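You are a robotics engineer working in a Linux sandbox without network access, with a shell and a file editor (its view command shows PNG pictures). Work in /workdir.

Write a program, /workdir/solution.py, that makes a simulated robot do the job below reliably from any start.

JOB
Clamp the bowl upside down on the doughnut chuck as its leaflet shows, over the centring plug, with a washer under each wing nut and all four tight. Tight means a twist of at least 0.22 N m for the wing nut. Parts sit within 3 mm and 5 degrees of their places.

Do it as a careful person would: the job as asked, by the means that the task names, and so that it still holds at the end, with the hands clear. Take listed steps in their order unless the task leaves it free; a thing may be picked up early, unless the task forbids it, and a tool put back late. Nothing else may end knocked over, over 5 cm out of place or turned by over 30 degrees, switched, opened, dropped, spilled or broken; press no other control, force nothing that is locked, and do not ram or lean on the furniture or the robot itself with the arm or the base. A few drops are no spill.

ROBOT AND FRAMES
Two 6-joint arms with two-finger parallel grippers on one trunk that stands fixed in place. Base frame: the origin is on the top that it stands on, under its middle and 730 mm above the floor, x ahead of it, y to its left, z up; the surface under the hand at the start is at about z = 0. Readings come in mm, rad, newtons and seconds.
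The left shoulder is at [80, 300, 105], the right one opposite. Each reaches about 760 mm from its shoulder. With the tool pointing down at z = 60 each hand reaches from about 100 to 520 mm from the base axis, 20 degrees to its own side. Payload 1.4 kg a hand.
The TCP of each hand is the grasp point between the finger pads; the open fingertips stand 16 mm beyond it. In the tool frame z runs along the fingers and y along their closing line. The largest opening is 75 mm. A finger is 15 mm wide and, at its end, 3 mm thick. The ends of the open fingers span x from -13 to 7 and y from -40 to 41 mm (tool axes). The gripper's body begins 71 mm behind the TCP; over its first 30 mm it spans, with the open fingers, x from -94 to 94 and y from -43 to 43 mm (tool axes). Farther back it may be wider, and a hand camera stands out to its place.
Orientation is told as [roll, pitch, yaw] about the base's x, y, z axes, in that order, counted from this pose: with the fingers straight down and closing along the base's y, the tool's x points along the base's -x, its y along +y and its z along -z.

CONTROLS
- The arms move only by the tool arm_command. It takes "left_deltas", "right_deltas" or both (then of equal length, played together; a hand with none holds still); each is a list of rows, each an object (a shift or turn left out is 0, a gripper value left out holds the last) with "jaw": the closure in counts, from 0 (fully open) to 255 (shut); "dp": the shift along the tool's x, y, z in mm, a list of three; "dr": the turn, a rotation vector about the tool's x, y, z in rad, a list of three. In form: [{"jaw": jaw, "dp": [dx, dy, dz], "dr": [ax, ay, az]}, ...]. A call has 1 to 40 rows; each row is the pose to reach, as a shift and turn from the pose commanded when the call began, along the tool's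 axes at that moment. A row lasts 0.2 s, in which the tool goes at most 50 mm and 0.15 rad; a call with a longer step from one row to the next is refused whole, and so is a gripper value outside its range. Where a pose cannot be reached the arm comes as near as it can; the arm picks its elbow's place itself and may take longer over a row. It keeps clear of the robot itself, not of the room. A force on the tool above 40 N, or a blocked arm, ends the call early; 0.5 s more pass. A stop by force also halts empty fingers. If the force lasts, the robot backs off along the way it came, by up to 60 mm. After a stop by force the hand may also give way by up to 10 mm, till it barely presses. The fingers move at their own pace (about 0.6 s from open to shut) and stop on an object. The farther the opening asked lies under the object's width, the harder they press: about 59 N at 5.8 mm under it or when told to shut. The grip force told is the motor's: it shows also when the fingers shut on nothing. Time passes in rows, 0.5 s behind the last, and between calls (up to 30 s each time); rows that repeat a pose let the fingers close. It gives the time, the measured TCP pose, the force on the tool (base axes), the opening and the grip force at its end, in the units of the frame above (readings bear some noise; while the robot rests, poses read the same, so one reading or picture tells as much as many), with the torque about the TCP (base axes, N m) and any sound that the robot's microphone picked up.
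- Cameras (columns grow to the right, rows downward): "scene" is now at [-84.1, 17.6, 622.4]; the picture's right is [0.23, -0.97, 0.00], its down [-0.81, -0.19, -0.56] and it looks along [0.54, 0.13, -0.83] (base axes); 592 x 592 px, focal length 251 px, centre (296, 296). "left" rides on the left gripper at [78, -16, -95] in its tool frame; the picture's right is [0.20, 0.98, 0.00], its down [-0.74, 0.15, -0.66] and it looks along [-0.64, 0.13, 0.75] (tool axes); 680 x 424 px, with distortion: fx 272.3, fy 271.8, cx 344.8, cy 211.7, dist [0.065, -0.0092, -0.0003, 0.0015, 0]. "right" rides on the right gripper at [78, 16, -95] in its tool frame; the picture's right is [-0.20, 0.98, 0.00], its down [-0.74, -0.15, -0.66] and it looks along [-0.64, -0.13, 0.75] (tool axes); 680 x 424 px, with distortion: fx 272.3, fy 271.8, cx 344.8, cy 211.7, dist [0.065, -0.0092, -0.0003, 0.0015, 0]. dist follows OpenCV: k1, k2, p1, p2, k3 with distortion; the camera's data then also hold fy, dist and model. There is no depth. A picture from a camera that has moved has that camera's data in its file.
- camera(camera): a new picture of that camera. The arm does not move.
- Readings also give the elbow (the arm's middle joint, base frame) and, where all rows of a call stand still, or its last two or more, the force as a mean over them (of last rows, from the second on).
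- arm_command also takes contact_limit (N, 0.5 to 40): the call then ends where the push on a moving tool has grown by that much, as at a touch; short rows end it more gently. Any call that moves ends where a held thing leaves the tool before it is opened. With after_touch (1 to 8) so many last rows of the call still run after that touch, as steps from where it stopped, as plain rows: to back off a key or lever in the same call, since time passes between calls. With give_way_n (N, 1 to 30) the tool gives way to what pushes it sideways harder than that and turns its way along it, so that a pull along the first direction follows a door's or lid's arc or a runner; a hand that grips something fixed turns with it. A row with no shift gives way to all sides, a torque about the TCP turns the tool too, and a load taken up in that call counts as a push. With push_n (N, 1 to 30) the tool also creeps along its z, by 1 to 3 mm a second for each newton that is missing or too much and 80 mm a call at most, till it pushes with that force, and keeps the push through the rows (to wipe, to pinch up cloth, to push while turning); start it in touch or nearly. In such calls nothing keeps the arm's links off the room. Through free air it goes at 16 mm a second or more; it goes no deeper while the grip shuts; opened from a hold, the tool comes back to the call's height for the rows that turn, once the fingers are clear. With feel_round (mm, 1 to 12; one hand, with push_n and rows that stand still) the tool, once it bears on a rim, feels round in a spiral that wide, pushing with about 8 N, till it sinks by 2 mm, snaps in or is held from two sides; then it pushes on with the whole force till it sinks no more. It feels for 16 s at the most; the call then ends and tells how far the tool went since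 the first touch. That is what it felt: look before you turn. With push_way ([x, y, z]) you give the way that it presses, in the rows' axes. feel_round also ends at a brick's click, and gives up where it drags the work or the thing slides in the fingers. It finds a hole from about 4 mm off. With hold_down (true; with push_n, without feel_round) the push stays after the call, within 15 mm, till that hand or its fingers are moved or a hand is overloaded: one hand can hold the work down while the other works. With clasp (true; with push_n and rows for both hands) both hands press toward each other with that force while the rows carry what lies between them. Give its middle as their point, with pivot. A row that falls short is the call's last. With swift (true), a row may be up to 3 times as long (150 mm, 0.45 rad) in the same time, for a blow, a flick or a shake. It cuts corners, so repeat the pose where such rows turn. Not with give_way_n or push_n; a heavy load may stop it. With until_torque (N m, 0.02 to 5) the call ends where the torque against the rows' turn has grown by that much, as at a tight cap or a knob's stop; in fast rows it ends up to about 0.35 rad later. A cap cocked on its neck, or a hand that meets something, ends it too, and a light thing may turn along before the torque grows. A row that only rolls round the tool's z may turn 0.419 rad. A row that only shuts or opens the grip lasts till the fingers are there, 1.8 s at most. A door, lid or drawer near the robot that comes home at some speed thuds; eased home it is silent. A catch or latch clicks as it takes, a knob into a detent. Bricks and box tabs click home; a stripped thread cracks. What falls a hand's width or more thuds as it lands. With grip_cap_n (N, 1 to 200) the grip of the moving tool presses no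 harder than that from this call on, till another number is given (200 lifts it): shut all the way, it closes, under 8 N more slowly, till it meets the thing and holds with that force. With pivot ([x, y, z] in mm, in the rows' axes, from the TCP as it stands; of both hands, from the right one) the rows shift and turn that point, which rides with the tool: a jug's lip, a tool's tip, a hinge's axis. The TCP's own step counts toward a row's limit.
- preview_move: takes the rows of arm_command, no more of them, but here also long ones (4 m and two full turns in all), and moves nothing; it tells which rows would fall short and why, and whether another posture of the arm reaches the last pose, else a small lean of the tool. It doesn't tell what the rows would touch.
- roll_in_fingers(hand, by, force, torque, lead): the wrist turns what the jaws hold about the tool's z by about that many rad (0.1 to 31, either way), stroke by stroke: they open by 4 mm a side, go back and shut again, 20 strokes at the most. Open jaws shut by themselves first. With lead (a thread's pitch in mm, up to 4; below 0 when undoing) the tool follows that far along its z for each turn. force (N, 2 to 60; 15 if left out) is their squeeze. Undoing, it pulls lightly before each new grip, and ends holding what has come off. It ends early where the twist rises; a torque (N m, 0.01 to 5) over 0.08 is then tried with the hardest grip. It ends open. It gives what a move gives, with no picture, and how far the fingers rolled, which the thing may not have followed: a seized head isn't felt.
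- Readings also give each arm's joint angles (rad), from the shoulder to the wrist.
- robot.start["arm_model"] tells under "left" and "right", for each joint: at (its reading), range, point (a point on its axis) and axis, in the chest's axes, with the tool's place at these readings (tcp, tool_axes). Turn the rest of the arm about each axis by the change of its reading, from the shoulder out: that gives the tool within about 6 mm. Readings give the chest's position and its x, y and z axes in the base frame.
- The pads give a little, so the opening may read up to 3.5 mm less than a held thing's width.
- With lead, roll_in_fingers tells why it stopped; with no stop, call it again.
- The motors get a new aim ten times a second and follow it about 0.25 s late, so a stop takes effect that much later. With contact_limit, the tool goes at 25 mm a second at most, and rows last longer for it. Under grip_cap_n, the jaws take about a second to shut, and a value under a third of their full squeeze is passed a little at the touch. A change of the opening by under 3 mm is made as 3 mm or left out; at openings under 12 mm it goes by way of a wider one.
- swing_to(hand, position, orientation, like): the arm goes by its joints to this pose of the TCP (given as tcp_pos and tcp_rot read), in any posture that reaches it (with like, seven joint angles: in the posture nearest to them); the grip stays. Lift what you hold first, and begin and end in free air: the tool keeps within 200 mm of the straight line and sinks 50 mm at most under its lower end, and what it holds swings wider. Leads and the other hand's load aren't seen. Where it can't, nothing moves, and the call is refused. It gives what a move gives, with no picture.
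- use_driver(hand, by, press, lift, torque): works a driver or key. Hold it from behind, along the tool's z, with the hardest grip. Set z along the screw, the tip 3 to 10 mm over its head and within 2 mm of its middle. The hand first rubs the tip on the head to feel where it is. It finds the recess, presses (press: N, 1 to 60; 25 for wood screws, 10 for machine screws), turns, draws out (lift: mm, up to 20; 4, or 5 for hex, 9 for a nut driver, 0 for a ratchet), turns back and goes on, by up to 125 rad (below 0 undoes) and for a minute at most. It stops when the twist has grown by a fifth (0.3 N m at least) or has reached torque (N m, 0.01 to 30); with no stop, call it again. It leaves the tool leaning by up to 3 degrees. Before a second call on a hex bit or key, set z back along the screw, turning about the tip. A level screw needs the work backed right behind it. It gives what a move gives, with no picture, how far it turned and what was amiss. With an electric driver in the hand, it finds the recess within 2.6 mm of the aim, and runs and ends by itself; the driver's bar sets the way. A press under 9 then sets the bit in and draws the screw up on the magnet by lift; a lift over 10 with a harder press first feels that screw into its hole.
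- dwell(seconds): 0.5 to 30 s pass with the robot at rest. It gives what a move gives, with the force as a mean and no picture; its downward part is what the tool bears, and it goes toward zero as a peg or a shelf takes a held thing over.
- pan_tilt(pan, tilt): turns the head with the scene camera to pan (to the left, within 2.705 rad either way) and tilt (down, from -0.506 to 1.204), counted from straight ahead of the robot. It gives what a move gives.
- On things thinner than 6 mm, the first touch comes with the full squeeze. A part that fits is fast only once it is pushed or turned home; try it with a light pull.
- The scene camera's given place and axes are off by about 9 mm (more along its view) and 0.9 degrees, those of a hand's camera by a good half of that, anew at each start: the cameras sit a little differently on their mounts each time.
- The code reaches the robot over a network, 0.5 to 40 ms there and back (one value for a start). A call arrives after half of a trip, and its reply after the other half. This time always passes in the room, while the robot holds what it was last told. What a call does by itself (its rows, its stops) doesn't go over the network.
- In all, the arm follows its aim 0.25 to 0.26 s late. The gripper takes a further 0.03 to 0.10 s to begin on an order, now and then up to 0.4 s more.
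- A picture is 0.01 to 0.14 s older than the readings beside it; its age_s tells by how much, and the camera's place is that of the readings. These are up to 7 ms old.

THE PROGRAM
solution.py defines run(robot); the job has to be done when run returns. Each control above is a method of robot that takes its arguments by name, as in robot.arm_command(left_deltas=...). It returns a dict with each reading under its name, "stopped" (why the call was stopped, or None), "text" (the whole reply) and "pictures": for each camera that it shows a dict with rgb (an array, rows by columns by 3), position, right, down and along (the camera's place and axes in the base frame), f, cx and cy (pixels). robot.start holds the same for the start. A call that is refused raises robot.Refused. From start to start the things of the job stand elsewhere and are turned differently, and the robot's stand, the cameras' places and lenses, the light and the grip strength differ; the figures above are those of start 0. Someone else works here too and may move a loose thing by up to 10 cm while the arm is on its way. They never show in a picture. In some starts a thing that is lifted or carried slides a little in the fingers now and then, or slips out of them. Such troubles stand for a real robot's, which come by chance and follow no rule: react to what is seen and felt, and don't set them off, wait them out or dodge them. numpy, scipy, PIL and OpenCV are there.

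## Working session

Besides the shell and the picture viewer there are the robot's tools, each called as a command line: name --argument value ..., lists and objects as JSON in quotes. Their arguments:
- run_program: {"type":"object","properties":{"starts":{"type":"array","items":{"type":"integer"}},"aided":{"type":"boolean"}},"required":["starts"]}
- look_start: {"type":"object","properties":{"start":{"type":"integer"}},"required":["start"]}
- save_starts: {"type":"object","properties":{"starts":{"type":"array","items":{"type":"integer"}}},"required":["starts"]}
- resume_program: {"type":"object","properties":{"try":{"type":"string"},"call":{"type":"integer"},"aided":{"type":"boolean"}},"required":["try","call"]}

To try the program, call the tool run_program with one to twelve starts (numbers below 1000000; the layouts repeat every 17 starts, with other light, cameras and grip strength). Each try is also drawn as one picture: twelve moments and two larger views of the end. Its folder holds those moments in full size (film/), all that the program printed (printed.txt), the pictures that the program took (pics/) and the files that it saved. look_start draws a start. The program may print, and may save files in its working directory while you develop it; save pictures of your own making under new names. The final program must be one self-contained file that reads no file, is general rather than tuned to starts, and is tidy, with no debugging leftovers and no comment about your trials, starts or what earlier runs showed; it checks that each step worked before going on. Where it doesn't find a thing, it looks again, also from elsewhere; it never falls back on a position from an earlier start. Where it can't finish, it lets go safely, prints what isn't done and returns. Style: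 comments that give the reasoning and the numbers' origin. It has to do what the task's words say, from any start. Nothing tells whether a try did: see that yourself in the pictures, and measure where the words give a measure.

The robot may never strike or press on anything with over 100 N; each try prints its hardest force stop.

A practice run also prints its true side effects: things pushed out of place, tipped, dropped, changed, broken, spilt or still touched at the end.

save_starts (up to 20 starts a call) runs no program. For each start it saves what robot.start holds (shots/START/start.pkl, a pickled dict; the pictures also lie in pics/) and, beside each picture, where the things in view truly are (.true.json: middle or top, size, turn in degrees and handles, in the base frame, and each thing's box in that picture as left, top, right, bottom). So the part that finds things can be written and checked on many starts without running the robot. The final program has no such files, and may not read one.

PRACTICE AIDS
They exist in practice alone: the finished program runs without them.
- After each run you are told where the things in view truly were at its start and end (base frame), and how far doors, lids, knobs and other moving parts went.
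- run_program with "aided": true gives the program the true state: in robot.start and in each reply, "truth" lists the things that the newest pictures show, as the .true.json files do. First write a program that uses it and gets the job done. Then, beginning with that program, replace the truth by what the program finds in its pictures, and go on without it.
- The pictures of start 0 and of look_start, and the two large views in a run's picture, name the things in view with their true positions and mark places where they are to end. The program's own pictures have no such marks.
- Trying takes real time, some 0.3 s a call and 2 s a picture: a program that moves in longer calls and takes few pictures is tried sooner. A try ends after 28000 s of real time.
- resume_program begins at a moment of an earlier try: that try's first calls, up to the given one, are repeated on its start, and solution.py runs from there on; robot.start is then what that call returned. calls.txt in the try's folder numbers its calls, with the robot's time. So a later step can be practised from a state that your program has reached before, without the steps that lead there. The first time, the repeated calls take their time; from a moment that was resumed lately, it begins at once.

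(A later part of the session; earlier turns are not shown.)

```bash
cd /workdir && cat src/m_job.py src/o_run.py src/j_survey.py
```

```text
# ---------------------------------------------------------------- the job

# Heights of a part's underside over the bench: where it would first touch if it were off its place,
# and where it is let go. The ring is let go early, because the inner finger would meet the bowl.
TOUCH = {PLUG: 58.5, BOWL: 57.0, RING: STUD_TOP, WASHER: STUD_TOP, NUT: STUD_TOP}
RELEASE = {PLUG: CHUCK_TOP - 1, BOWL: CHUCK_TOP - 1, RING: RING_SEAT + 6, WASHER: RING_SEAT + RING_THICKNESS + 5, NUT: STUD_TOP}
HOME = {PLUG: CHUCK_TOP, BOWL: CHUCK_TOP, RING: RING_SEAT, WASHER: RING_SEAT + RING_THICKNESS}
OVER_STUDS = STUD_TOP + 16
# How wide a part is rubbed about in one round after the other, from its start to its end. At 1 the aim
# circles by 2.5 mm and pushes sideways as hard as down, which takes the part some 3 mm round its place.
RUBS = [(0.2, 0.7), (0.7, 1.2), (1.2, 1.5), (1.5, 0.5), (0.5, 0.3)]


class Job(Hands):
    @property
    def chuck(self):
        return self.all_of(CHUCK)[0]

    def goal(self, kind, at):
        """The stop over the chuck's middle or over one of its studs."""
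        poses = self.chuck.pose @ shift(at[X], at[Y], RELEASE[kind]) @ (ROUND if kind is NUT else alike(kind))
        # A far stud asks for more lean than the bench allows where the washer is taken; its hole has play for that.
        tilts = np.repeat([0, 6, 12] if kind is WASHER else [0], len(poses)) * DEG
        return Stop(np.resize(poses, (len(tilts), 4, 4)) @ rot(Y, -tilts), OVER_STUDS - RELEASE[kind], 30 * tilts)

    def goal_costs(self, kind, at, grasps=None):
        """By arm, pose and grasp. The more the tool leans, the flatter its camera sees the place."""
        lean = np.pi - tilt_of(GRIPS[kind].grasps if grasps is None else grasps)
        costs = self.table(kind, self.goal(kind, at), grasps) + (0.2 if kind in (PLUG, BOWL) else 0.8) * (lean / 0.52) ** 3
        if kind is NUT:
            strides = free_strides(costs)
            costs = np.where(strides > 0, costs + 0.4 * (12 - strides) + 10 / (strides + 2), np.inf)
        return costs

    def bring_over(self, kind, at):
        """Fetch a part and hold it over its place. Returns the arm and the part's turn about the upright there."""
        arm = self.fetch(kind, self.goal_costs(kind, at).min(axis=1))
        costs = self.goal_costs(kind, at, inv(arm.hold)[None])[self.number(arm), :, 0]
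        if np.isinf(costs).all():
            raise Setback(f"the {kind.name} lies badly in the fingers")
        goal = self.goal(kind, at)
        pose = goal.poses[np.argmin(costs)]
        self.approach(arm, pose @ inv(arm.hold), goal.rise)
        return arm, shift(z=-RELEASE[kind]) @ inv(self.chuck.pose) @ pose

    def misjudged(self, shot, point):
        """How far off its true place the arm that took this picture will meet a point near the chuck."""
        anchor = next((thing for thing in self.all_of(RING) if thing.done), self.chuck)
        return apply(self.local(shot, anchor) @ inv(anchor.pose), [point])[0] - point

    def aim(self, arm, on_chuck):
        """Look, and bring the held part to just over its place. Returns that place at the bench's height."""
        self.check_hold(arm)
        shot = self.look_in_hand(arm)
        point = place(self.chuck.pose @ on_chuck) + TOUCH[arm.held] * UP
        target = shift(*self.misjudged(shot, point)) @ self.chuck.pose @ on_chuck
        above = shift(z=TOUCH[arm.held] + 4) @ target @ inv(arm.hold)
        if np.isinf(self.costs(arm, above[None], 0, arm.width))[0]:
            raise Setback(f"the {arm.held.name} has slid too far in the fingers")
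        arm.glide(above)
        arm.settle(above, place(arm.hold), within=0.7, tries=8)
        return target

    def height(self, arm, target):
        return place(arm.pose @ arm.hold - target)[Z]

    def lower(self, arm, target, height):
        arm.glide(shift(z=height) @ target @ inv(arm.hold), stride=3)

    def rub(self, arm, target, widths):
        """Press the held part on what holds it up and circle with it, so that a hole finds its stud and does not jam."""
        phase, width = 0.95 * np.arange(20), np.linspace(*widths, 20)
        way = rot(Z, phase)[:, :3, X] * width[:, None]
        poses = shift(*(2.5 * way + (self.height(arm, target) - 1) * UP).T) @ target @ rot(Z, 0.03 * width * np.sin(1.7 * phase))
        arm.follow(arm.posture(poses @ inv(arm.hold)), force=PRESS * (0.8 * way - UP), point=place(arm.hold))

    def work_on(self, arm, target):
        """Bring the held part down over its stud or studs; tells whether it went."""
        kind = arm.held
        # The wrist gives more than its readings tell, so a part that is held up may seem some mm lower.
        through = 0.4 * TOUCH[kind] + 0.6 * RELEASE[kind]
        self.lower(arm, target, TOUCH[kind] - 6)
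        for widths in RUBS:
            if self.height(arm, target) > through:
                self.rub(arm, target, widths)
        went = self.height(arm, target) <= through
        self.lower(arm, target, RELEASE[kind] - 1 if went else TOUCH[kind] + 14)
        return went

    def sits(self, kind, at):
        """Is a part of this kind down in that place? Then it is done: the pin, the plug and the studs leave it no play.

        A part that has not gone on stands some mm higher, or askew. It cannot be lower than its place.
        """
        for thing in self.all_of(kind):
            off = place(inv(self.chuck.pose) @ thing.pose) - at - HOME[kind] * UP
            if np.linalg.norm(off[:2]) < 3.5 and -10 < off[Z] < (2.5 if kind is BOWL else 5) and tilt_of(thing.pose) < 5 * DEG:
                thing.done = True
                return True
        return False

    def seat(self, kind, at=(0, 0, 0)):
        self.take_stock()
        if self.sits(kind, at):
            return
        arm, on_chuck = self.bring_over(kind, at)
        if not any(self.work_on(arm, self.aim(arm, on_chuck)) for _ in range(3)):
            raise Setback(f"the {kind.name} does not go on")
        self.let_go(arm, arm.width + (7 if kind is RING else 12), OVER_STUDS - RELEASE[kind] + 5)
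        thing = self.enter(kind, shift(z=HOME[kind]) @ self.chuck.pose @ level(on_chuck), (2, 2, 3, 0.03, 0.03, 0.01 if kind.turns else 1e-3))
        self.look(arm)
        if not any(self.check(thing, sights) and self.sits(kind, at) for sights in (2, 4)):
            raise Setback(f"the {kind.name} is not in its place")


def free_strides(costs):
    """For each turn of a nut (the second axis), how many strides it can go on from there, half a turn at most."""
    return np.cumprod([np.roll(np.isfinite(costs), -k, axis=1) for k in range(13)], axis=0).sum(axis=0) - 1


# ---------------------------------------------------------------- seeing it through

class Worker(Clamping):
    def free_hands(self):
        """After a setback: put down what is still held, and lift the open fingers clear."""
        for arm in self.arms.values():
            if self.holding(arm):
                self.set_aside(arm)
            elif not parked(arm):
                if arm.held is not None:
                    self.note_loss(arm.held, place(arm.pose @ arm.hold))
                self.let_go(arm, min(arm.width + 12, OPEN), 25)

    def persist(self, step, *arguments):
        """Do a step, and begin it anew after each setback."""
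        for arm in self.arms.values():
            arm.unlucky = []
        for count in range(8):
            try:
                if count:
                    self.free_hands()
                return step(*arguments)
            except (Setback, self.robot.Refused, np.linalg.LinAlgError) as setback:
                reason = setback
                for arm in self.arms.values():
                    arm.unlucky.append(arm.q)
        raise Defeat(reason)

    def withdraw(self):
        for arm in self.arms.values():
            self.park(arm)

    def steps(self):
        """What is to be done, in the leaflet's order."""
        return ([("finding the chuck", self.overview)]
                + [(f"calibrating the {side} arm", self.calibrate, arm) for side, arm in self.arms.items()]
                + [(f"fitting the {kind.name}", self.seat, kind) for kind in (PLUG, BOWL, RING)]
                + [(f"fitting washer {k}", self.seat, WASHER, at) for k, at in enumerate(STUDS, 1)]
                + [(f"fitting wing nut {k}", self.run_down, at) for k, at in enumerate(STUDS, 1)]
                + [("tightening the wing nuts", self.tighten), ("taking the hands away", self.withdraw)])


def run(robot):
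    worker = Worker(robot)
    steps = worker.steps()
    try:
        while steps:
            worker.persist(*steps[0][1:])
            steps.pop(0)
        print("The bowl is clamped and all four wing nuts are tight.")
    except Exception as reason:  # whatever it is, the hands must still be freed
        print(f"Stopped: {reason}. Not done: {', '.join(step[0] for step in steps)}.")
        for step in (worker.free_hands, worker.withdraw):
                worker.persist(step)


# ---------------------------------------------------------------- knowing where everything is

# In the order in which they hide each other least.
STOCK = {LEAFLET: 1, RING: 1, CHUCK: 1, BOARD: 1, BOWL: 1, PLUG: 1, REST: 1, WASHER: 4, NUT: 4}
SPOTS = np.array([(x, y, 0) for x in range(-50, 900, 50) for y in range(-750, 751, 50)], float)


class Survey(Lookout):
    """Keeps the list of things true: sights them in every picture, and searches for those that are missing."""

    def __init__(self, robot):
        super().__init__(robot)
        self.leads = []                   # (merit, kind, pose) of what may be a missing thing
        self.seen = np.zeros(len(SPOTS))  # how well each spot of the bench has been searched
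        self.lost_at = {}                 # where a kind was last known to be
        self.decoys = []                  # where something looked like a missing thing from one side only

    def enter(self, kind, pose, spread):
        self.things.append(Thing(kind, pose, spread))
        self.calibration.enter(self.things[-1])
        return self.things[-1]

    def revise(self, thing, pose, spread):
        """Note that a thing has been moved to a pose."""
        thing.pose, thing.guess, thing.spread, thing.sights = pose, pose, np.array(spread), []
        self.calibration.enter(thing)

    def renew(self, thing):
        """Enter a thing anew, as one that may have been nudged since it was seen."""
        self.things.remove(thing)
        return self.enter(thing.kind, thing.pose, (2.5, 2.5, 0.6, 0.03, 0.03, 0.1 if thing.kind.turns else 1e-3))

    def lose(self, thing):
        if thing in self.things:
            self.things.remove(thing)
            self.note_loss(thing.kind, thing.middle)

    def note_loss(self, kind, point):
        self.lost_at[kind] = point * [1, 1, 0]
        self.seen[:] = 0

    def missing(self, kind):
        return STOCK[kind] - len(self.all_of(kind)) - sum(arm.held is kind for arm in self.arms.values())

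    def record(self, shot, thing, fit):
        shot.fits[thing] = fit
        self.calibration.add(shot.eye, thing.kind, thing, fit)
        thing.misses = 0
        if shot.eye.name != "scene":
            thing.sights.append(unit(thing.middle - place(self.camera(shot))))

    def adopt(self, shot, kind, fit):
        """Enter a thing that was spotted, as resting on a level surface."""
        pose = self.camera(shot) @ fit.pose
        if kind.give is FLAT:
            pose = level(pose)
            pose[Z, 3] = self.floor_under(place(pose))
        thing = self.enter(kind, pose, kind.spread(40, 1.0))
        self.record(shot, thing, fit)
        self.calibration.adjust()
        return thing

    def sight(self, shot, thing):
        """Fit a known thing near where it should show. Bare bench gives a support near 0.1, clutter 0.3."""
        kind, blockers = thing.kind, self.blockers(shot, thing)
        guess, spread = self.calibration.expect(shot.eye, kind, thing.pose, thing)
        distance = np.linalg.norm(apply(guess, [kind.shape.middle]))
        shown = shot.view.trace(kind.shape, guess, blockers, 60)[-1]
        if distance > (300 if kind.small else 1000 if shot.eye.name == "scene" else 650) or shown < (0.35 if kind.small else 0.2):
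            return
        doubt = np.sqrt(np.trace(spread[:3, :3]))
        fit = shot.view.locate(kind, [guess], spread, blockers, self.rng, tries=4 if doubt > 2 else 2)
        if fit and fit.merit > (0.28 if kind is NUT and doubt < 4 else 0.42):
            self.record(shot, thing, fit)
            if doubt > 4:
                self.calibration.adjust()
        elif shown > 0.75 and distance < 450:
            thing.misses += 1

    def look(self, arm=None):
        """Take a picture and learn from it where things are, where they have gone, and where to look for them."""
        shot = self.shoot(arm)
        for thing in sorted(self.things, key=lambda thing: (thing.kind.small, -len(thing.sights))):
            self.sight(shot, thing)
            if thing.misses >= 3 and not (thing.done or thing.kind.small or thing.kind in (CHUCK, LEAFLET)):
                self.lose(thing)
        if shot.fits:
            self.calibration.adjust(1)
        return shot

    def note_leads(self, shot, kinds):
        for kind in kinds:
            if self.missing(kind) > 0:
                self.leads += [(fit.merit, kind, self.camera(shot) @ fit.pose) for fit in self.spot(shot, kind, count=5)]

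    def look_at(self, target, distances, unlike=()):
        """Look at a point with a hand's camera: from high above, where bare metal shows bright, but unlike earlier sights."""
        for farther in (1, 1.4, 2):
            options = []
            for arm in self.arms.values():
                if arm.held is None:
                    q, sight = self.viewpoints(arm, target, np.multiply(distances, farther), 45)
                    alike = np.max(sight @ np.reshape([*unlike, UP], (-1, 3)).T, axis=1, initial=-1)
                    cost = (np.arccos(-sight[:, Z]) + 1.5 * np.maximum(0.5 - np.arccos(alike.clip(-1, 1)), 0)
                            + 0.04 * np.linalg.norm(q - arm.q, axis=1))
                    options += [(cost[k], arm, q[k]) for k in np.argsort(cost)[:1]]
            if options:
                _, arm, q = min(options, key=lambda option: option[0])
                self.travel(arm, q, opening=OPEN, margin=35)
                return self.look(arm)
        return None

    def look_closely(self, kind, pose, unlike=()):
        return self.look_at(apply(pose, [kind.shape.middle])[0], (175, 215) if kind.small else (230, 300), unlike)

    def check(self, thing, sights=1):
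        """Look at a thing until it has been seen so often; lose it if three pictures do not show it."""
        tried = list(thing.sights)
        for _ in range(sights + 2):
            if len(thing.sights) >= sights or thing not in self.things:
                break
            shot = self.look_closely(thing.kind, thing.pose, tried)
            if shot:
                tried.append(unit(thing.middle - place(self.camera(shot))))
        if not thing.sights:
            self.lose(thing)
        return thing in self.things

    def search_further(self, kind):
        """Look at the part of the bench that is likeliest to hold the kind and has been searched least."""
        known = np.array([thing.middle for thing in self.things])
        near = self.lost_at.get(kind, np.median(known, axis=0))
        reach = np.min([np.linalg.norm(SPOTS - place(T), axis=1) for T in SHOULDER.values()], axis=0)
        likely = np.exp(-np.linalg.norm(SPOTS - near, axis=1) / 250) * (reach < 780) * (distance_to(self.obstacles(top=False), SPOTS) > 0)
        apart = np.linalg.norm(SPOTS[:, None] - SPOTS, axis=2)
        best = np.argmax(np.exp(-(apart / 110) ** 2) @ (likely * np.exp(-self.seen)))
        shot = self.look_at(SPOTS[best], (260, 330))
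        self.seen += np.exp(-(apart[best] / 80) ** 2)
        return shot

    def note_searched(self, shot):
        points = apply(inv(self.camera(shot)), SPOTS)
        shown = shot.view.in_sight(points, self.blockers(shot), border=20)
        self.seen += 3 * shown * (self.camera(shot)[Z, 3] / np.linalg.norm(points, axis=1)) ** 8

    def spot_anywhere(self, shot, kind):
        """What has been lost may have fallen on something else."""
        fits = self.spot(shot, kind)
        for thing in self.things:
            if kind in self.lost_at and thing.kind in FLOORS and thing in shot.fits:
                floor = thing.pose[Z, 3] + FLOORS[thing.kind]
                fits += [fit for fit in self.spot(shot, kind, floor)
                         if abs(self.floor_under(place(self.camera(shot) @ fit.pose)) - floor) < 1]
        return sorted(fits, key=lambda fit: -fit.merit)

    def find(self, kind):
        """Search for one more thing of a kind: follow the best lead, or else look where no picture has looked."""
        for _ in range(24):
            self.leads = [(merit, k, pose) for merit, k, pose in self.leads if merit > (0.33 if k is NUT else 0.45)
                          and all(np.linalg.norm(place(pose) - thing.middle) > 1.3 * k.shape.radius for thing in self.all_of(k))]
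            mine = [lead for lead in self.leads if lead[1] is kind]
            if mine:
                pose = max(mine, key=lambda lead: lead[0])[2]
                shot = self.look_closely(kind, pose)
            else:
                shot = self.search_further(kind)
            found = []
            if shot:
                self.note_searched(shot)
                self.note_leads(shot, [other for other in (BOARD, BOWL, PLUG, REST) if other is not kind])
                for fit in self.spot_anywhere(shot, kind):
                    at = self.camera(shot) @ fit.pose
                    if fit.merit > (0.45 if kind is NUT else 0.58) and np.linalg.norm(place(fit.pose)) < (270 if kind.small else 450):
                        taken = [thing.middle for thing in self.all_of(kind)] + self.decoys
                        if self.missing(kind) > 0 and all(np.linalg.norm(place(at) - point) > kind.shape.radius for point in taken):
                            found.append(self.adopt(shot, kind, fit))
                    else:
                        self.leads.append((fit.merit, kind, at))
            for thing in found:
                if kind.small and self.check(thing, 2) and len(thing.sights) < 2:
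                    self.things.remove(thing)
                    self.decoys.append(thing.middle)
            if mine:
                self.leads = [lead for lead in self.leads if lead[1] is not kind or np.linalg.norm(place(lead[2] - pose)) > 25]
            if self.missing(kind) <= 0:
                return
        self.decoys = []
        raise Setback(f"no {kind.name} to be found")

    def take_stock(self):
        """See to it that all things of the job are known."""
        for kind in (RING, CHUCK, BOARD, BOWL, PLUG, WASHER, NUT):
            if kind is WASHER and self.missing(kind) > 0:
                self.look_at_pegs()
            if self.missing(kind) > 0:
                self.find(kind)

    def look_at_pegs(self):
        """Which pegs hold washers? The board may have been moved, so it is all looked at afresh."""
        board = self.all_of(BOARD)[0]
        self.things = [thing for thing in self.things if thing is not board and not
                       (thing.kind is WASHER and abs(thing.pose[Z, 3] - PEG_SHOULDER) < 3)]
        if not self.check(self.enter(BOARD, board.pose, BOARD.spread(10, 0.1)), 2):
            self.find(BOARD)
        hoped, tried = [self.enter(WASHER, self.all_of(BOARD)[0].pose @ shift(x, y, PEG_SHOULDER), (1.5, 1.5, 0.5, 0.02, 0.02, 1e-3))
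                        for x, y, _ in PEGS], []
        for washer in hoped * 2:
            if not washer.sights and washer.misses < 2:
                shot = self.look_closely(WASHER, washer.pose, tried)
                tried += [unit(washer.middle - place(self.camera(shot)))] if shot else []
        self.things = [thing for thing in self.things if thing.sights or thing not in hoped]

    def overview(self):
        """Find the large things with the head's camera, before and after the arms have made way."""
        shots = [self.develop(self.robot.start["pictures"]["scene"], None)]
        for arm in self.arms.values():
            arm.follow([np.r_[arm.q[0], PARKED[1:]], PARKED])
        for pans in ((0.45, -0.45), (0, 0.9, -0.9)):
            for pan in pans:
                self.robot.pan_tilt(pan=pan, tilt=0.95)
                shots.append(self.shoot())
            for kind, enough in ((LEAFLET, 0.42), (RING, 0.6), (CHUCK, 0.55), (BOARD, 0.6), (BOWL, 0.6), (PLUG, 0.65), (REST, 0.55)):
                if self.missing(kind):
                    fits = [(fit, shot) for shot in shots for fit in self.spot(shot, kind, count=4)]
                    fits.sort(key=lambda pair: -pair[0].merit)
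                    self.leads += [(fit.merit, kind, self.camera(shot) @ fit.pose) for fit, shot in fits]
                    if fits and fits[0][0].merit > enough:
                        thing = self.adopt(fits[0][1], kind, fits[0][0])
                        for shot in shots:
                            if thing not in shot.fits:
                                self.sight(shot, thing)
            if not (self.missing(LEAFLET) or self.missing(CHUCK)):
                return
        raise Setback("the chuck and its leaflet are not to be seen")

    def calibrate(self, arm):
        """Look at the large things nearest to the arm from postures as unlike each other as can be."""
        postures = [arm.q]
        for count, rank in enumerate((0, 0, 1, 1, 2, 0, 1)):
            large = sorted((thing for thing in self.things if thing.kind in (CHUCK, RING, BOARD, BOWL, PLUG)),
                           key=lambda thing: np.linalg.norm(thing.middle - place(SHOULDER[arm.side])))
            for farther in (1, 1.4, 2):
                q, _ = self.viewpoints(arm, large[rank % len(large)].middle, np.multiply((230, 320), farther), 50)
                if len(q) > 5:
                    novelty = np.linalg.norm(q[:, None] - postures, axis=2).min(axis=1)
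                    postures.append(q[np.argmax(novelty) if count else np.argmin(novelty)])
                    self.travel(arm, postures[-1], opening=30 if count == 1 else OPEN, margin=50)
                    shot = self.look(arm)
                    if count > 2:
                        self.note_leads(shot, (RING, BOARD, BOWL, PLUG, REST, NUT))
                    break
```

```bash
cd /workdir && cat src/l_hands.py && sed -n 1,110p src/k_plan.py
```

```text
# ---------------------------------------------------------------- taking and putting

PRESS = 4.5  # what a part is pressed down with: enough to rule over the joints' friction


class Hands(Planner):
    """Takes things up and puts them down, by what the hand's own camera shows just before."""

    def local(self, shot, thing):
        """A thing's pose as the arm will meet it: the arm's remaining error is the same for this picture."""
        if thing not in shot.fits:
            return thing.pose
        pose = self.camera(shot) @ shot.fits[thing].pose
        return pose @ rot(Z, heading((inv(pose) @ thing.pose)[:3, X])) if thing.kind is RING else pose

    def approach(self, arm, tool, rise, opening=None):
        self.travel(arm, arm.posture(shift(z=rise) @ tool), opening)

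    def rise(self, arm, height):
        """Straight up, and where the wrist runs out of travel, leaning."""
        q = arm.posture(between(arm.pose, shift(z=height) @ arm.pose, 4))
        q = q[np.isfinite(q).all(axis=1)]
        if len(q):
            arm.follow(q)

    def holding(self, arm):
        return arm.held is not None and abs(arm.width - arm.held_width) < 0.25 * arm.held_width

    def check_hold(self, arm):
        if not self.holding(arm):
            raise Setback(f"the {arm.held.name} has slipped from the fingers")

    def hover(self, arm, thing, grasp, rise, opening):
        """Bring the hand over a thing that may have been nudged. Returns the thing, entered anew, and the last picture."""
        thing = self.renew(thing)
        # The ring's holes show only from above.
        if thing.kind is RING and not self.check(thing):
            raise Setback("the ring is not where it was")
        for last in (False, True):
            self.approach(arm, thing.pose @ grasp, rise, opening)
            shot = self.look(arm)
            if last or (thing in shot.fits and self.calibration.doubt(thing) < 1.5):
                return thing, shot
            # It is gone, or dim from this side, or seen too flat. A look from above tells.
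            if not self.check(thing, len(thing.sights) + 1):
                raise Setback(f"the {thing.kind.name} is not where it was")

    def push(self, leg):
        """Push a thing along the bench, with the fingertips sliding lightly on what is below them."""
        arm, kind, way = leg.arm, leg.thing.kind, unit(leg.move)
        back = shift(*-RUN_UP * way)
        thing, shot = self.hover(arm, leg.thing, inv(leg.thing.pose) @ back @ leg.thing.pose @ leg.start, 20, 0)
        (start, end), tips = self.local(shot, thing) @ [leg.start, leg.end], (0, 0, TIP)
        arm.glide(shift(z=4) @ back @ start)
        arm.settle(shift(z=4) @ back @ start, tips, within=1.5, height=2, angle=0.05, tries=6)
        arm.follow(arm.posture(back @ start), force=-0.5 * UP, point=tips)
        # The arm gives by up to 10 mm a newton, so it has to lead by all that friction can ask for.
        force = (0.5 + 12 * GRIPS[kind].mass) * way - 0.5 * UP
        arm.follow(arm.posture(between(back @ start, end, int(np.linalg.norm(leg.move) / 4))), force=force, point=tips)
        self.things.remove(thing)
        self.rise(arm, 20)
        self.check(self.enter(kind, shift(*leg.move) @ thing.pose, kind.spread(12, 0.8)), 2)

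    def rake(self, leg):
        """Take the ring, draw a thing nearer with it, and put the ring down again."""
        arm = self.fetch(RING, self.ways_to_rake(leg)[1].min(axis=1))
        self.look_in_hand(arm)
        poses, costs = self.ways_to_rake(leg, inv(arm.hold)[None])
        if np.isinf(costs[self.number(arm)]).all():
            raise Setback("the ring lies badly in the fingers")
        pose, thing, way = poses[np.argmin(costs[self.number(arm)])], self.all_of(leg.kind)[0], unit(leg.move)
        self.approach(arm, pose @ inv(arm.hold), RISE)
        self.check_hold(arm)
        self.look_in_hand(arm)
        start = pose @ inv(arm.hold)
        edge = apply(inv(start), [place(pose) - RING_EDGE[X] * unit(UP - pose[Z, Z] * pose[:3, Z])])[0]
        arm.glide(start, stride=5)
        arm.settle(start, edge, within=2.5, height=2, angle=0.05, tries=6)
        end = shift(*leg.move + RAKE_RUN_UP * way) @ start
        arm.follow(arm.posture(between(start, end, int(np.linalg.norm(place(end - start)) / 4))),
                   force=5 * GRIPS[leg.kind].mass * way, point=edge)
        self.things.remove(thing)
        thing = self.enter(leg.kind, shift(*leg.move) @ thing.pose, leg.kind.spread(12, 0))
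        arm.glide(shift(*-6 * way) @ end)
        self.rise(arm, RISE)
        self.set_aside(arm)
        self.check(thing, 2)

    def pick(self, leg):
        arm, kind = leg.arm, leg.thing.kind
        thing, shot = self.hover(arm, leg.thing, leg.take @ leg.grasp, RISE, leg.opening)
        pose = self.local(shot, thing) @ leg.take
        tool = pose @ leg.grasp
        tips = (0, 0, TIP)
        arm.glide(shift(z=12) @ tool)
        arm.settle(shift(z=12) @ tool, tips, within=1.0, tries=5)
        # Fingers that have to come that near the bench are set on it: the joints are soft enough for that.
        lowest = apply(tool, [(x, 0, TIP) for x in (-FINGER_EDGE, FINGER_EDGE)])[:, Z].min() - self.floor_under(thing.middle)
        arm.glide(shift(z=-lowest - 2) @ tool if lowest < 2 else tool, stride=4)
        if lowest >= 2:
            arm.settle(tool, tips, within=1.5, height=0.9, angle=0.03, tries=3)
        arm.shut(GRIPS[kind].squeeze)
        self.things.remove(thing)
        # The pads centre the thing and square it; where it lies along them stays as it was.
        arm.held, arm.hold, arm.held_width = kind, inv(leg.grasp), arm.width
        arm.hold[[X, Z], 3] = (inv(arm.pose) @ pose)[[X, Z], 3]
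        if abs(arm.width - leg.width) > 3.5:
            arm.open(leg.opening)
            self.rise(arm, RISE)
            self.make_sure(kind, pose)
            raise Setback(f"the fingers closed to {arm.held_width:.0f} mm on the {kind.name}")
        self.rise(arm, RISE)
        self.check_hold(arm)

    def make_sure(self, kind, pose):
        """Enter a thing that should be near a pose, and make sure of it."""
        thing = self.enter(kind, pose, kind.spread(3, 0.15) * [1, 1, 3, 3, 3, 1])
        return thing if self.check(thing) else None

    def look_in_hand(self, arm):
        """Take a picture, and find in it how the held thing lies in the fingers; it may have slid."""
        shot = self.look(arm)
        tool, hand = inv(shot.eye.on_tool(arm.errors)), shot.robot[0]
        # It can swivel about the line between the pads, and slide along them.
        lever = np.eye(6)
        lever[:3, 3:] = np.cross(np.eye(3), place(arm.hold) - (0, 0, 10)).T
        root = turned(tool) @ lever * [1.2, 0.4, 1.2, 0.025, 0.05, 0.025]
        fits = [shot.view.locate(arm.held, [tool @ arm.hold], wide ** 2 * root @ root.T, [hand], self.rng, tries)
                for wide, tries in ((1, 2), (3, 6))]
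        if None not in fits:
            fit = fits[1] if fits[1].support > fits[0].support + 0.06 else fits[0]
            if fit.support > 0.3:
                arm.hold = inv(tool) @ fit.pose
        return shot

    def let_go(self, arm, opening, rise=RISE):
        arm.open(opening)
        self.rise(arm, rise)

    def set_down(self, arm, pose):
        """Rest the held thing on the bench."""
        kind = arm.held
        self.approach(arm, pose @ inv(arm.hold), RISE)
        self.check_hold(arm)
        self.look_in_hand(arm)
        tool = pose @ inv(arm.hold)
        arm.glide(shift(z=6) @ tool)
        arm.glide(shift(z=-2) @ tool, stride=3)
        pose = arm.pose @ arm.hold
        self.let_go(arm, min(arm.width + 15, OPEN))
        # It settles in the nearest of its ways to rest.
        rests = kind.rests[:2] + kind.rests[-1:] if kind is NUT else [np.eye(4)]
        rest = max(rests, key=lambda rest: rest[Z, :3] @ pose[Z, :3])
        pose = shift(*place(pose)[:2]) @ rot(Z, heading(pose[:3, X])) @ shift(*place(rest) * [-1, -1, 0]) @ rest
        thing = self.enter(kind, pose, (3, 3, 0.5, 0.03, 0.03, 0.15) if kind is NUT else kind.spread(3, 0.1))
        self.look(arm)
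        self.check(thing, 2 if kind is NUT else 1)

    def set_aside(self, arm):
        """Put down a thing that lies badly in the fingers, as nearly upright as they can."""
        kind = arm.held
        tools = pointing(STRIDE * np.arange(24)[:, None], np.arange(-35, 66, 2.5) * DEG).reshape(-1, 4, 4)
        poses = lowered(kind, tools @ arm.hold)
        poses[:, :2, 3] = 0
        poses[:, Z, 3] += np.maximum(3 - apply(poses @ inv(arm.hold), FINGER_BALLS[:, :3])[..., Z].min(axis=1), 0)
        poses = np.concatenate([shift(*spot) @ poses for spot in self.free_spots(kind, 12)] or [poses[:0]])
        costs = self.costs(arm, poses @ inv(arm.hold), RISE, arm.width + 15) + (kind is not NUT) * 30 * tilt_of(poses)
        if np.isinf(costs).all():
            raise Setback(f"no room to put the {kind.name} down")
        self.set_down(arm, poses[np.argmin(costs)])

    def fetch(self, kind, goal_costs):
        """Get a thing of this kind into the hand that can bring it to its place, and return that arm."""
        for _ in range(7):
            self.take_stock()
            leg = self.plan([thing for thing in self.all_of(kind) if not thing.done], goal_costs)
            if not isinstance(leg, Leg):
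                (self.push if isinstance(leg, Push) else self.rake)(leg)
                continue
            self.pick(leg)
            if leg.put is None:
                return leg.arm
            self.set_down(leg.arm, leg.put)
        raise Setback(f"the {kind.name} does not come to rest as it should")


# ---------------------------------------------------------------- choosing hands and grasps

# A place to put a thing or to take it from: its poses there, how high the hand comes straight down,
# and the cost of each pose.
Stop = collections.namedtuple("Stop", "poses rise extra")
Leg = collections.namedtuple("Leg", "arm thing take grasp width opening put")  # put: None for the thing's own place
Push = collections.namedtuple("Push", "arm thing start end move")  # the tool's poses in the thing's frame; its shift
Rake = collections.namedtuple("Rake", "kind move")
STRIDE = 15 * DEG
ROUND = rot(Z, -STRIDE * np.arange(24))  # clockwise from above, as a nut goes on
RISE = 40.0
RELAY = 2.5  # the cost of putting a thing down on the way; a lean of 30 degrees costs 0.5 at each end

# Where shut fingertips can push a thing along: the radius of a knob or rim, and the height of what they slide on.
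RIMS = {PLUG: [(16, 8), (54, 0)], BOWL: [(24, 44), (62, 0)], RING: [(95, 0)], WASHER: [(12, 0)], NUT: [(10, 0), (19, 0)]}
FINGERTIPS = np.array([(x, y, TIP) for x in (-FINGER_EDGE - 2, FINGER_EDGE) for y in (-3, 3)])
RUN_UP = 7.0  # they come down so far behind it
# What lies beyond the fingers' reach is raked in with the ring. Its edge comes down so far behind a knob's axis,
# and passes at this height, 3 mm over the knob's foot.
KNOBS = {PLUG: (16, 11), BOWL: (24.5, 47)}
RAKE_RUN_UP = 14.0
RING_EDGE = (95, 0, RING_THICKNESS)


def alike(kind):
    """The turns of a thing that change nothing."""
    return ROUND[::24 // kind.turns] if kind.turns else ROUND


def lowered(kind, poses, height=0.0):
    """Poses shifted so that the thing's lowest point is at that height."""
    return shift(z=height - apply(poses, kind.shape.corners)[..., Z].min(axis=-1)) @ poses


class Planner(Survey):
    """Finds the cheapest way to bring a thing to its place, if need be by putting it down and taking it anew."""

    def costs(self, arm, tools, rise, opening, but=None):
        """The cost of coming straight down to each tool pose; infinite where it cannot be done."""
        cost = np.full(tools.shape[:-2], np.inf)
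        lean = np.pi - tilt_of(tools)
        near = (lean < np.where(tools[..., Z, 3] > 150, 120, 88) * DEG) & (np.linalg.norm(place(tools) - place(SHOULDER[arm.side]), axis=-1) < 790)
        q = arm.posture(np.stack([tools[near], shift(z=rise) @ tools[near]]))
        room = room_left(q).min(axis=0)
        # A thing never lies in the fingers quite as planned, so there is some leeway once it is held.
        leeway = arm.held is not None
        near[near] = fine = room > 0.04 - 0.025 * leeway
        if fine.any():
            q, opening = q[0, fine], np.broadcast_to(opening, near.shape)[near]
            centres, radii = arm_balls(arm.side, arm.links(q), opening)
            # The fingertips may touch what they stand over; the bulkier a part, the farther it has to stay off.
            clear = distance_to(self.obstacles(arm, but), centres + 3.5 * UP) - 1.35 * radii
            bulk = clear[:, radii > 4].min(axis=1)
            own = own_clearance(arm.side, q, opening)
            # What went wrong in one posture is tried again in another, if there is one.
            unlucky = sum(3 * np.exp(-np.sum((q - past) ** 2, axis=1) / 0.4 ** 2) for past in arm.unlucky)
            cost[near] = np.where((clear.min(axis=1) > -3 * leeway) & (own > -3), 0.03 / room[fine] + 3 / (np.abs(bulk) + 2) + unlucky
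                                  + 0.5 * np.maximum(10 - own, 0) + 0.5 * (lean[near] / 0.52) ** 2, np.inf)
        return cost

    def table(self, kind, stop, grasps=None, but=None):
        """Costs by arm, pose and grasp; of all the kind's grasps, unless others are given."""
        grip = GRIPS[kind]
        grasps, opening = (grip.grasps, grip.openings) if grasps is None else (grasps, grip.opening)
        tools = stop.poses[:, None] @ grasps
        return np.array([self.costs(arm, tools, stop.rise, opening, but) + np.reshape(stop.extra, (-1, 1))
                         for arm in self.arms.values()])

    def beyond_bench(self, spots):
        """How far spots may be off the top. It is convex, so it lies under all between the things and the robot's feet."""
        known = [place(thing.guess)[:2] for thing in self.calibration.spans if isinstance(thing, Thing) and thing.sights]
        bounds = ConvexHull(known + [place(T)[:2] for T in SHOULDER.values()]).equations
        return (spots[..., :2] @ bounds[:, :2].T + bounds[:, 2]).max(axis=-1)

    def free_spots(self, kind, count):
        """Roomy spots on the bench."""
        spots = np.array(list(itertools.product(range(130, 640, 20), range(-500, 501, 20), [0.0])))
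        room = np.minimum.reduce([distance_to(self.obstacles(top=False), spots + 5 * UP),
                                  20 - self.beyond_bench(spots) + kind.shape.radius,
                                  *[np.linalg.norm(spots - place(T) * [1, 1, 0], axis=1) - 130 for T in SHOULDER.values()]])
        merit, chosen = np.minimum(room - kind.shape.radius, 70) - 0.08 * np.abs(spots[:, Y]), []
        merit[room < kind.shape.radius + 10] = -np.inf
        while len(chosen) < count and merit.max() > -np.inf:
            chosen.append(spots[np.argmax(merit)])
            merit[np.linalg.norm(spots - chosen[-1], axis=1) < (70 if kind.small else 45)] = -np.inf
        return chosen

    def hubs(self, kind, count):
        """Ways to rest a thing on the bench, as pairs of stops: to put it there, and to take it again."""
        pairs = []
        for spot in self.free_spots(kind, count):
            for turn in kind.headings(2 * STRIDE):
                upright = shift(*spot) @ turn @ alike(kind)
                if kind is WASHER:  # the fingertips may stand out below it
                    pairs.append([Stop(shift(z=4) @ upright, RISE, 0), Stop(upright, RISE, 0)])
                    continue
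                if kind is not NUT:
                    pairs.append([Stop(upright, RISE, 0)] * 2)
                    continue
                # No hand can turn a nut by the 96 degrees from lying to standing without meeting the
                # bench, but a nut that is let go up to 24 degrees askew falls back on its foot.
                tilts = np.repeat([-24, -16, -8, 0, 8, 16, 24], 2) * DEG
                askew = lowered(NUT, np.tile(upright, (7, 1, 1)) @ rot(X, tilts))
                pairs.append([Stop(askew, RISE, 8 * tilts ** 2), Stop(upright, RISE, 0)])
                pairs += [[Stop(shift(*spot) @ turn @ rest @ alike(NUT), RISE, 0)] * 2 for rest in NUT.rests[:2]]
        return pairs

    def plan(self, things, goal_costs):
```

```bash
cd /workdir && cat harness.py dev_lim.py && cat src/h_calib.py
```

```text
"""Development wrapper: counts calls, checkpoints state, draws fits, compares with the truth."""
import types,sys,os,time,pickle,io,traceback; sys.path.insert(0,'/workdir')
import lib; from vis import *
cv2.setNumThreads(1)
NAMED={k:v for k,v in vars(lib).items() if isinstance(v,Kind)}
class Rec:
    def __init__(s,robot,n=0): s._r=robot;s.start=robot.start;s.n=n;s.last=robot.start;s.Refused=robot.Refused;s.truth=[];s.pic=None;s.t=0
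    def __getattr__(s,name):
        if name.startswith('_'): raise AttributeError
        def f(**k):
            if s.n>LIMIT: raise SystemError('too many calls')
            r=getattr(s._r,name)(**k);s.n+=1;s.t=r.get('time_s',s.t)
            if 'left_tcp_pos' in r: s.last=r
            if name=='camera': s.pic=r['pictures'][k['camera']];s.truth=r.get('truth',[])
            x=[l for l in r['text'].split('\n') if l and not l.startswith(('left_','right_','chest','head','time_s','stops so')) and 'joints allow' not in l]
            if name!='camera' and x: log('  >',x,r.get('left_joint angles'),r.get('right_joint angles'))
            return r
        return f
RB=None; QUIET=False; LIMIT=1500
def log(*a):
    with open('log.txt','a') as f: print(RB.n if RB else '',*a,file=f)
def say(*a): log(*a); print(RB.n,*a)
class Pk(pickle.Pickler):
    def persistent_id(s,o):
        if isinstance(o,Rec): return 'robot'
        if isinstance(o,Kind): return next(k for k,v in NAMED.items() if v is o)
        if o is FLAT: return 'FLAT'
def save(job,path):
    with open(path,'wb') as f: Pk(f).dump(job)
def restore(path,robot=None):
    class U(pickle.Unpickler):
        def persistent_load(s,i): return robot if i=='robot' else getattr(lib,i)
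    return U(open(path,'rb')).load()
def centre(t): return apply(t.pose,[[0,0,next((h for k,h in KINDS.values() if k is t.kind),0)]])[0]
def versus(t,truth):
    c=[u for u in truth if KINDS.get(u['name'],(0,))[0] is t.kind]
    if not c: return None
    u=min(c,key=lambda u:np.linalg.norm(centre(t)-u['centre'])); return centre(t)-u['centre'],u
def wrapm(cls,name,before=None,after=None):
    f=getattr(cls,name)
    def g(s,*a,**k):
        if before: before(s,*a,**k)
        r=f(s,*a,**k)
        if after: after(s,r,*a,**k)
        return r
    setattr(cls,name,g)
def hook(robot,n=0):
    global RB; RB=Rec(robot,n); os.makedirs('st',exist_ok=True)
    def shot_before(s,arm=None): s._state=None
    def looked(s,shot,arm=None):
        im=bgr(RB.pic,2)
        for t in s.things:
            if t in shot.fits: draw(im,shot.view,t.kind,shot.fits[t].pose,s.blockers(shot,t),sc=2,n=300)
            elif t.misses: draw(im,shot.view,t.kind,inv(s.camera(shot))@t.pose,s.blockers(shot,t),(0,0,255),sc=2,n=100)
        cv2.imwrite(f'st/{RB.n:04d}.jpg',im[::-1,::-1] if arm else im,[1,80])
        log('look',shot.eye.name,*[f'{t.kind.name[:5]} {f.merit:.2f}' for t,f in shot.fits.items()],'| miss',*[t.kind.name[:5] for t in s.things if t.misses])
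    wrapm(Survey,'look',after=looked)
    def preshoot(s,arm=None): pickle.dump(None,io.BytesIO()); save(s,'st/tmp.pkl')
    def shotdone(s,shot,arm=None): os.rename('st/tmp.pkl',f'st/{RB.n:04d}.pkl'); pickle.dump((pack(RB.pic),RB.truth),open(f'st/{RB.n:04d}.pic','wb'))
    wrapm(Lookout,'shoot',preshoot,shotdone)
    wrapm(Survey,'adopt',after=lambda s,t,shot,kind,fit:log('adopt',kind.name,f'{fit.merit:.2f}',centre(t)))
    wrapm(Survey,'lose',before=lambda s,t:say('lose',t.kind.name,centre(t)))
    wrapm(Survey,'find',before=lambda s,k:log('find',k.name))
    wrapm(Survey,'search_further',before=lambda s,k:log('search',k.name))
    wrapm(Survey,'look_closely',before=lambda s,k,p,*a:log('close look',k.name,place(p)))
    def P(T): return f'{place(T)} lean {180-tilt_of(T)/DEG:.0f}'
    def planned(s,leg,things,g): say('plan rake',leg.kind.name,leg.move) if isinstance(leg,Rake) else say('plan push',leg.arm.side,leg.thing.kind.name,P(leg.thing.pose@leg.start),P(leg.thing.pose@leg.end),leg.move) if isinstance(leg,Push) else log('plan',leg.arm.side,leg.thing.kind.name,P(leg.thing.pose@leg.take@leg.grasp),'w',leg.width,'->',None if leg.put is None else (P(leg.put@leg.grasp),f'tilt {tilt_of(leg.put)/DEG:.0f}'))
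    wrapm(Planner,'plan',after=planned)
    wrapm(Hands,'push',after=lambda s,r,leg:say('pushed',[centre(t)-centre(leg.thing) for t in s.all_of(leg.thing.kind)[-1:]]))
    wrapm(Hands,'rake',before=lambda s,leg:setattr(s,'_c',centre(s.all_of(leg.kind)[0])),after=lambda s,r,leg:(say('raked',s._c,[centre(t)-s._c for t in s.all_of(leg.kind)]),mark(s,'raked')))
    wrapm(Arm,'shut',after=lambda a,r,f:log('shut',r,a.squeeze,P(a.pose)))
    wrapm(Arm,'settle',before=lambda a,*x,**k:setattr(a,'_n',RB.n),after=lambda a,r,*x,**k:log(f'settle {r:.2f} in {RB.n-a._n}'))
    def inhand(s,shot,arm):
        d=gap(arm._h,arm.hold); u=types.SimpleNamespace(kind=arm.held,pose=arm.pose@arm.hold); v=versus(u,RB.truth)
        log('in hand',d[:3],d[3:]/DEG,'vs truth',v and v[0]); path=f'st/{RB.n:04d}.jpg'; im=np.ascontiguousarray(cv2.imread(path)[::-1,::-1])
        draw(im,shot.view,arm.held,inv(shot.eye.on_tool(arm.errors))@arm.hold,shot.robot[:1],(255,255,0),2,300); cv2.imwrite(path,im[::-1,::-1],[1,80])
    wrapm(Hands,'look_in_hand',before=lambda s,a:setattr(a,'_h',a.hold.copy()),after=inhand)
    wrapm(Job,'lower',after=lambda s,r,a,t,h:log(f'lower to {h} stays {s.height(a,t)-h:.1f}',a.exerted(place(a.hold))))
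    wrapm(Job,'rub',after=lambda s,r,a,t,w:log('rub',w,place(inv(t)@a.pose@a.hold)-TOUCH[a.held]*UP))
    def seated(s,r,kind,at=0):
        t=s.things[-1]; v=versus(t,RB.truth); say('seated',kind.name,place(inv(s.chuck.pose)@t.pose),f'tilt {tilt_of(t.pose)/DEG:.1f}',v and (v[0],v[1]['tilt']))
    wrapm(Job,'seat',after=seated)
    def driven(s,r,at,angle):
        n=s.nut_on(at); v=n and versus(n,RB.truth); (log if QUIET else say)('drive',STUDS.index(at),f'{angle/DEG:.0f} -> {r[0]/DEG:.0f}',r[1],n and f'z {n.pose[2,3]:.1f} yaw {heading(n.pose[:3,0])/DEG:.0f} seen {len(n.sights)}',v and (v[1]['centre'][2],v[1]['yaw']))
    wrapm(Clamping,'drive',after=driven)
    def spun(s,r,n,at,halves):
        v=versus(n,RB.truth); a=next(a for a in s.arms.values() if not parked(a)); (log if QUIET else say)('spin',STUDS.index(at),halves,r,a.side,f'lean {180-tilt_of(a.pose)/DEG:.0f} z {n._z:.1f} -> {n.guess[2,3]:.1f} {n.pose[2,3]:.1f} yaw {heading(n.guess[:3,0])/DEG:.0f} {heading(n.pose[:3,0])/DEG:.0f} seen {len(n.sights)}',v and (v[1]['centre'][2],v[1]['yaw']))
    wrapm(Clamping,'spin',before=lambda s,n,*a:setattr(n,'_z',n.pose[2,3]),after=spun)
    def shoved(s,r,n,at): v=versus(n,RB.truth); say('shove',STUDS.index(at),f'{r[0]/DEG:.0f}',r[1],f'yaw {n._h:.0f} -> {heading(n.pose[:3,0])/DEG:.0f} seen {len(n.sights)}',v and (v[1]['centre'][2],v[1]['yaw']))
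    wrapm(Clamping,'shove',before=lambda s,n,at:(setattr(n,'_h',heading(n.pose[:3,0])/DEG),mark(s,'shove')),after=shoved)
    def followed(a,r,*x,**k):
        if sys._getframe(2).f_code.co_name in('shove','rake'): log('  push',np.round(k.get('force',0),1),'read',a.force,'exerted',a.exerted((0,0,TIP)).round(1),'tip',apply(a.pose,[(0,0,TIP)])[0].round(1),P(a.pose))
    wrapm(Arm,'follow',after=followed)
    wrapm(Clamping,'turn',after=lambda s,r,a,p,angle,**k:log(f'  turn {angle/DEG:.0f} twist {a.twist:.2f} {-a.exerted(place(a.hold))[3]:.2f} z {place(a.pose@a.hold)[2]:.1f}',P(a.pose)))
    wrapm(Clamping,'stroke',after=lambda s,r,a,p,angle:log(f'stroke {a.side} {angle/DEG:.0f} -> {r[1]/DEG:.0f} z {r[0][2,3]:.1f} twist {a.twist:.2f} {-a.exerted(place(a.hold))[3]:.2f} w {a.width}'))
    wrapm(Clamping,'reach_nut',after=lambda s,r,*a:log('reach',r[0].side,'turn',r[2],'lean',LEANS[r[3]]))
    return RB
class Replay:
    """Stands in for the robot at a stored shot."""
    def __init__(s,run,n): s.pic,s.truth=pickle.load(open(f'/workdir/runs/{run}/st/{n:04d}.pic','rb')); s.pic=unpack(s.pic)
    def camera(s,camera): return {'pictures':{camera:s.pic}}
def at_shot(run,n):
    r=Replay(run,n); j=restore(f'/workdir/runs/{run}/st/{n:04d}.pkl',r); out=[a for a in j.arms.values() if not parked(a)]
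    return j,(out[0] if out and r.pic['rgb'].shape[0]!=592 else None),r
def mark(j,tag=''): save(j,f'st/mark{RB.n}.pkl'); say('MARK',tag,f'robot {RB.t:.0f}s')
def go(j,first=0,last=99):
    """Runs the job's steps with a mark after each."""
    for k,(name,*step) in list(enumerate(j.steps()))[first:last]:
        t=time.process_time()
        try: j.persist(*step)
        except Exception: say('FAILED',k,name,traceback.format_exc()[-500:]); save(j,'st/fail.pkl'); return False
        save(j,f'st/mark{RB.n}.pkl'); log('MARK next',k+1,'after',name,f'robot {RB.t:.0f}s cpu {time.process_time()-t:.0f}s')
    say(f'FINISHED robot {RB.t:.0f}s cpu {time.process_time():.0f}s'); return True
def resume(robot,run,n):
    rb=hook(robot,n); j=restore(f'/workdir/runs/{run}/st/mark{n}.pkl',rb); l,r=j.arms.values(); l.other,r.other=r,l; return j
_init=Setback.__init__
NSET=[0,99]
def _si(s,*a):
    _init(s,*a); RB and say('SETBACK',str(a[0])[:90]); NSET[0]+=1
    if NSET[0]>NSET[1]: raise SystemError('too many setbacks')
Setback.__init__=_si
PLAYS=[]
def _pb(a,postures,*x,**k): a._b=(a.q.copy(),a.aim.copy())
def _pa(a,r,postures,*x,**k):
    if RB: pickle.dump((RB.n,a.side,*a._b,np.array(postures)[-2:],a.aim.copy(),a.q.copy(),a.strain(a.q),sys._getframe(2).f_code.co_name),open('plays.pkl','ab'))
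wrapm(Arm,'play',_pb,_pa)
def plays(run):
    f=open(f'/workdir/runs/{run}/plays.pkl','rb'); out=[]
    while f.peek(1): out.append(pickle.load(f))
    return out
import sys; sys.path.insert(0,'/workdir')
from harness import *
import harness; harness.NSET[1]=7
def run(robot): go(Worker(hook(robot)))


# ---------------------------------------------------------------- calibration

HEAD_SPREAD = np.r_[5, 5, 13, np.full(3, 0.01)]  # the scene camera sits about 9 mm and 0.9 degrees off


def turned(T):
    """Takes steps from the axes of T to those it is given in."""
    return np.kron(np.eye(2), T[:3, :3])


def camera_pose(picture):
    T = shift(*picture["position"])
    T[:3, :3] = Rotation.from_matrix(np.c_[picture["right"], picture["down"], picture["along"]]).as_matrix()
    return T


class Eye:
    """Where a camera was for one picture, as a function of the errors that are being fitted."""

    def __init__(self, picture, arm=None):
        self.told, self.name = camera_pose(picture), arm.side if arm else "scene"
        if arm:
            self.q, self.slack, self.mount = arm.q, arm.slack, arm.mount

    def on_tool(self, errors):
        return self.mount @ nudge(errors[..., MOUNT])

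    def pose(self, errors):
        if self.name == "scene":
            return self.told @ nudge(errors)
        return true_tool(self.name, errors, self.q, self.slack) @ self.on_tool(errors)


def with_slopes(function, errors):
    """A pose that depends on the errors, and its steps per error along its own axes."""
    poses = function(errors + 1e-5 * np.eye(len(errors) + 1, len(errors), -1))
    return poses[0], step_of(inv(poses[0]) @ poses[1:]).T / 1e-5


class Calibration:
    """Fits the errors of both arms and of all cameras, and the places of things, to all sightings.

    The hands truly lie centimetres from where they are read, but always by the same rule, so a
    thing seen from many postures tells that rule. A sighting's thing is None for the fingers.
    """

    def __init__(self, arms):
        self.errors = {"left": arms["left"].errors, "right": arms["right"].errors, "scene": np.zeros(6)}
        n = len(ARM_GUESS)
        self.spans = {"left": slice(0, n), "right": slice(n, 2 * n), "scene": slice(2 * n, 2 * n + 6)}
        self.sightings = []
        self.spread = np.diag(np.r_[ARM_SPREAD, ARM_SPREAD, HEAD_SPREAD] ** 2)

    def enter(self, thing):
        """Begin a thing's record, or begin it anew."""
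        if thing not in self.spans:
            self.spans[thing] = slice(len(self.spread), len(self.spread) + 6)
            self.spread = np.pad(self.spread, (0, 6))
        span = self.spans[thing]
        self.spread[span] = self.spread[:, span] = 0
        self.spread[span, span] = np.diag(thing.spread ** 2)
        self.sightings = [sighting for sighting in self.sightings if sighting[1] is not thing]

    def doubt(self, thing):
        """How many mm a thing's place may be off."""
        return np.sqrt(np.diag(self.spread)[self.spans[thing]][:2].sum())

    def doubt_of_turn(self, thing):
        return np.sqrt(np.diag(self.spread)[self.spans[thing]][5])

    def camera(self, eye, on_tool=False):
        return with_slopes(eye.on_tool if on_tool else eye.pose, self.errors[eye.name])

    def relative(self, eye, camera, pose, thing):
        """A pose in the camera's frame, and its steps per unknown."""
        T, slopes = inv(camera[0]) @ pose, camera[1]
        J = np.zeros((6, len(self.spread)))
        J[:, self.spans[eye.name]] = -slopes
        J[:3, self.spans[eye.name]] += np.cross(place(T), slopes[3:].T).T
        if thing is not None:
            J[:, self.spans[thing]] = turned(camera[0]).T
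        return T, J

    @staticmethod
    def floor(eye, kind, T):
        """What no fit explains: play in the arm, and edges that blur by a quarter of a pixel."""
        sight, blur = place(T), 0.25 / 270 * np.linalg.norm(place(T)) / kind.shape.radius
        play = 1.5 if eye.name == "scene" else 0.2 + 0.0007 * np.linalg.norm(sight)
        return block_diag(play ** 2 * np.eye(3) + blur ** 2 * np.outer(sight, sight), (0.002 + 1.5 * blur) ** 2 * np.eye(3))

    def expect(self, eye, kind, pose, thing=None, on_tool=False):
        """Where a thing should show in a picture, with the covariance."""
        T, J = self.relative(eye, self.camera(eye, on_tool), pose, thing)
        return T, J @ self.spread @ J.T + self.floor(eye, kind, T)

    def add(self, eye, kind, thing, fit):
        whiten = np.linalg.inv(np.linalg.cholesky(np.eye(6) + fit.slope @ self.floor(eye, kind, fit.pose) @ fit.slope.T))
        self.sightings.append((eye, thing, fit.pose, whiten @ fit.slope, whiten @ fit.miss))

    def adjust(self, rounds=2):
        things = [key for key in self.spans if isinstance(key, Thing)]
        prior = np.concatenate([ARM_SPREAD, ARM_SPREAD, HEAD_SPREAD] + [thing.spread for thing in things]) ** -2.0
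        for count in range(rounds):
            pull = np.concatenate([ARM_GUESS - self.errors["left"], ARM_GUESS - self.errors["right"], -self.errors["scene"]]
                                  + [gap(thing.pose, thing.guess) for thing in things])
            camera = functools.lru_cache(None)(self.camera)
            slopes, misses = [], []
            for eye, thing, seen, slope, miss in self.sightings:
                T, J = self.relative(eye, camera(eye, thing is None), thing.pose if thing else np.eye(4), thing)
                slopes.append(slope @ J)
                misses.append(miss - slope @ gap(seen, T))
            J, misses, step = np.vstack(slopes), np.concatenate(misses), None
            for _ in range(4):
                # A sighting that the others contradict loses its say.
                w = 1.0 if step is None else np.repeat(1 / (1 + ((misses - J @ step).reshape(-1, 6) ** 2).sum(1) / 16), 6)
                normal = J.T * w @ J + np.diag(prior)
                step = np.linalg.solve(normal, J.T * w @ misses + prior * pull)
            for name, errors in self.errors.items():
                errors += step[self.spans[name]]
            for thing in things:
                thing.pose = moved(thing.pose, step[self.spans[thing]])
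        self.spread = np.linalg.inv(normal)
```

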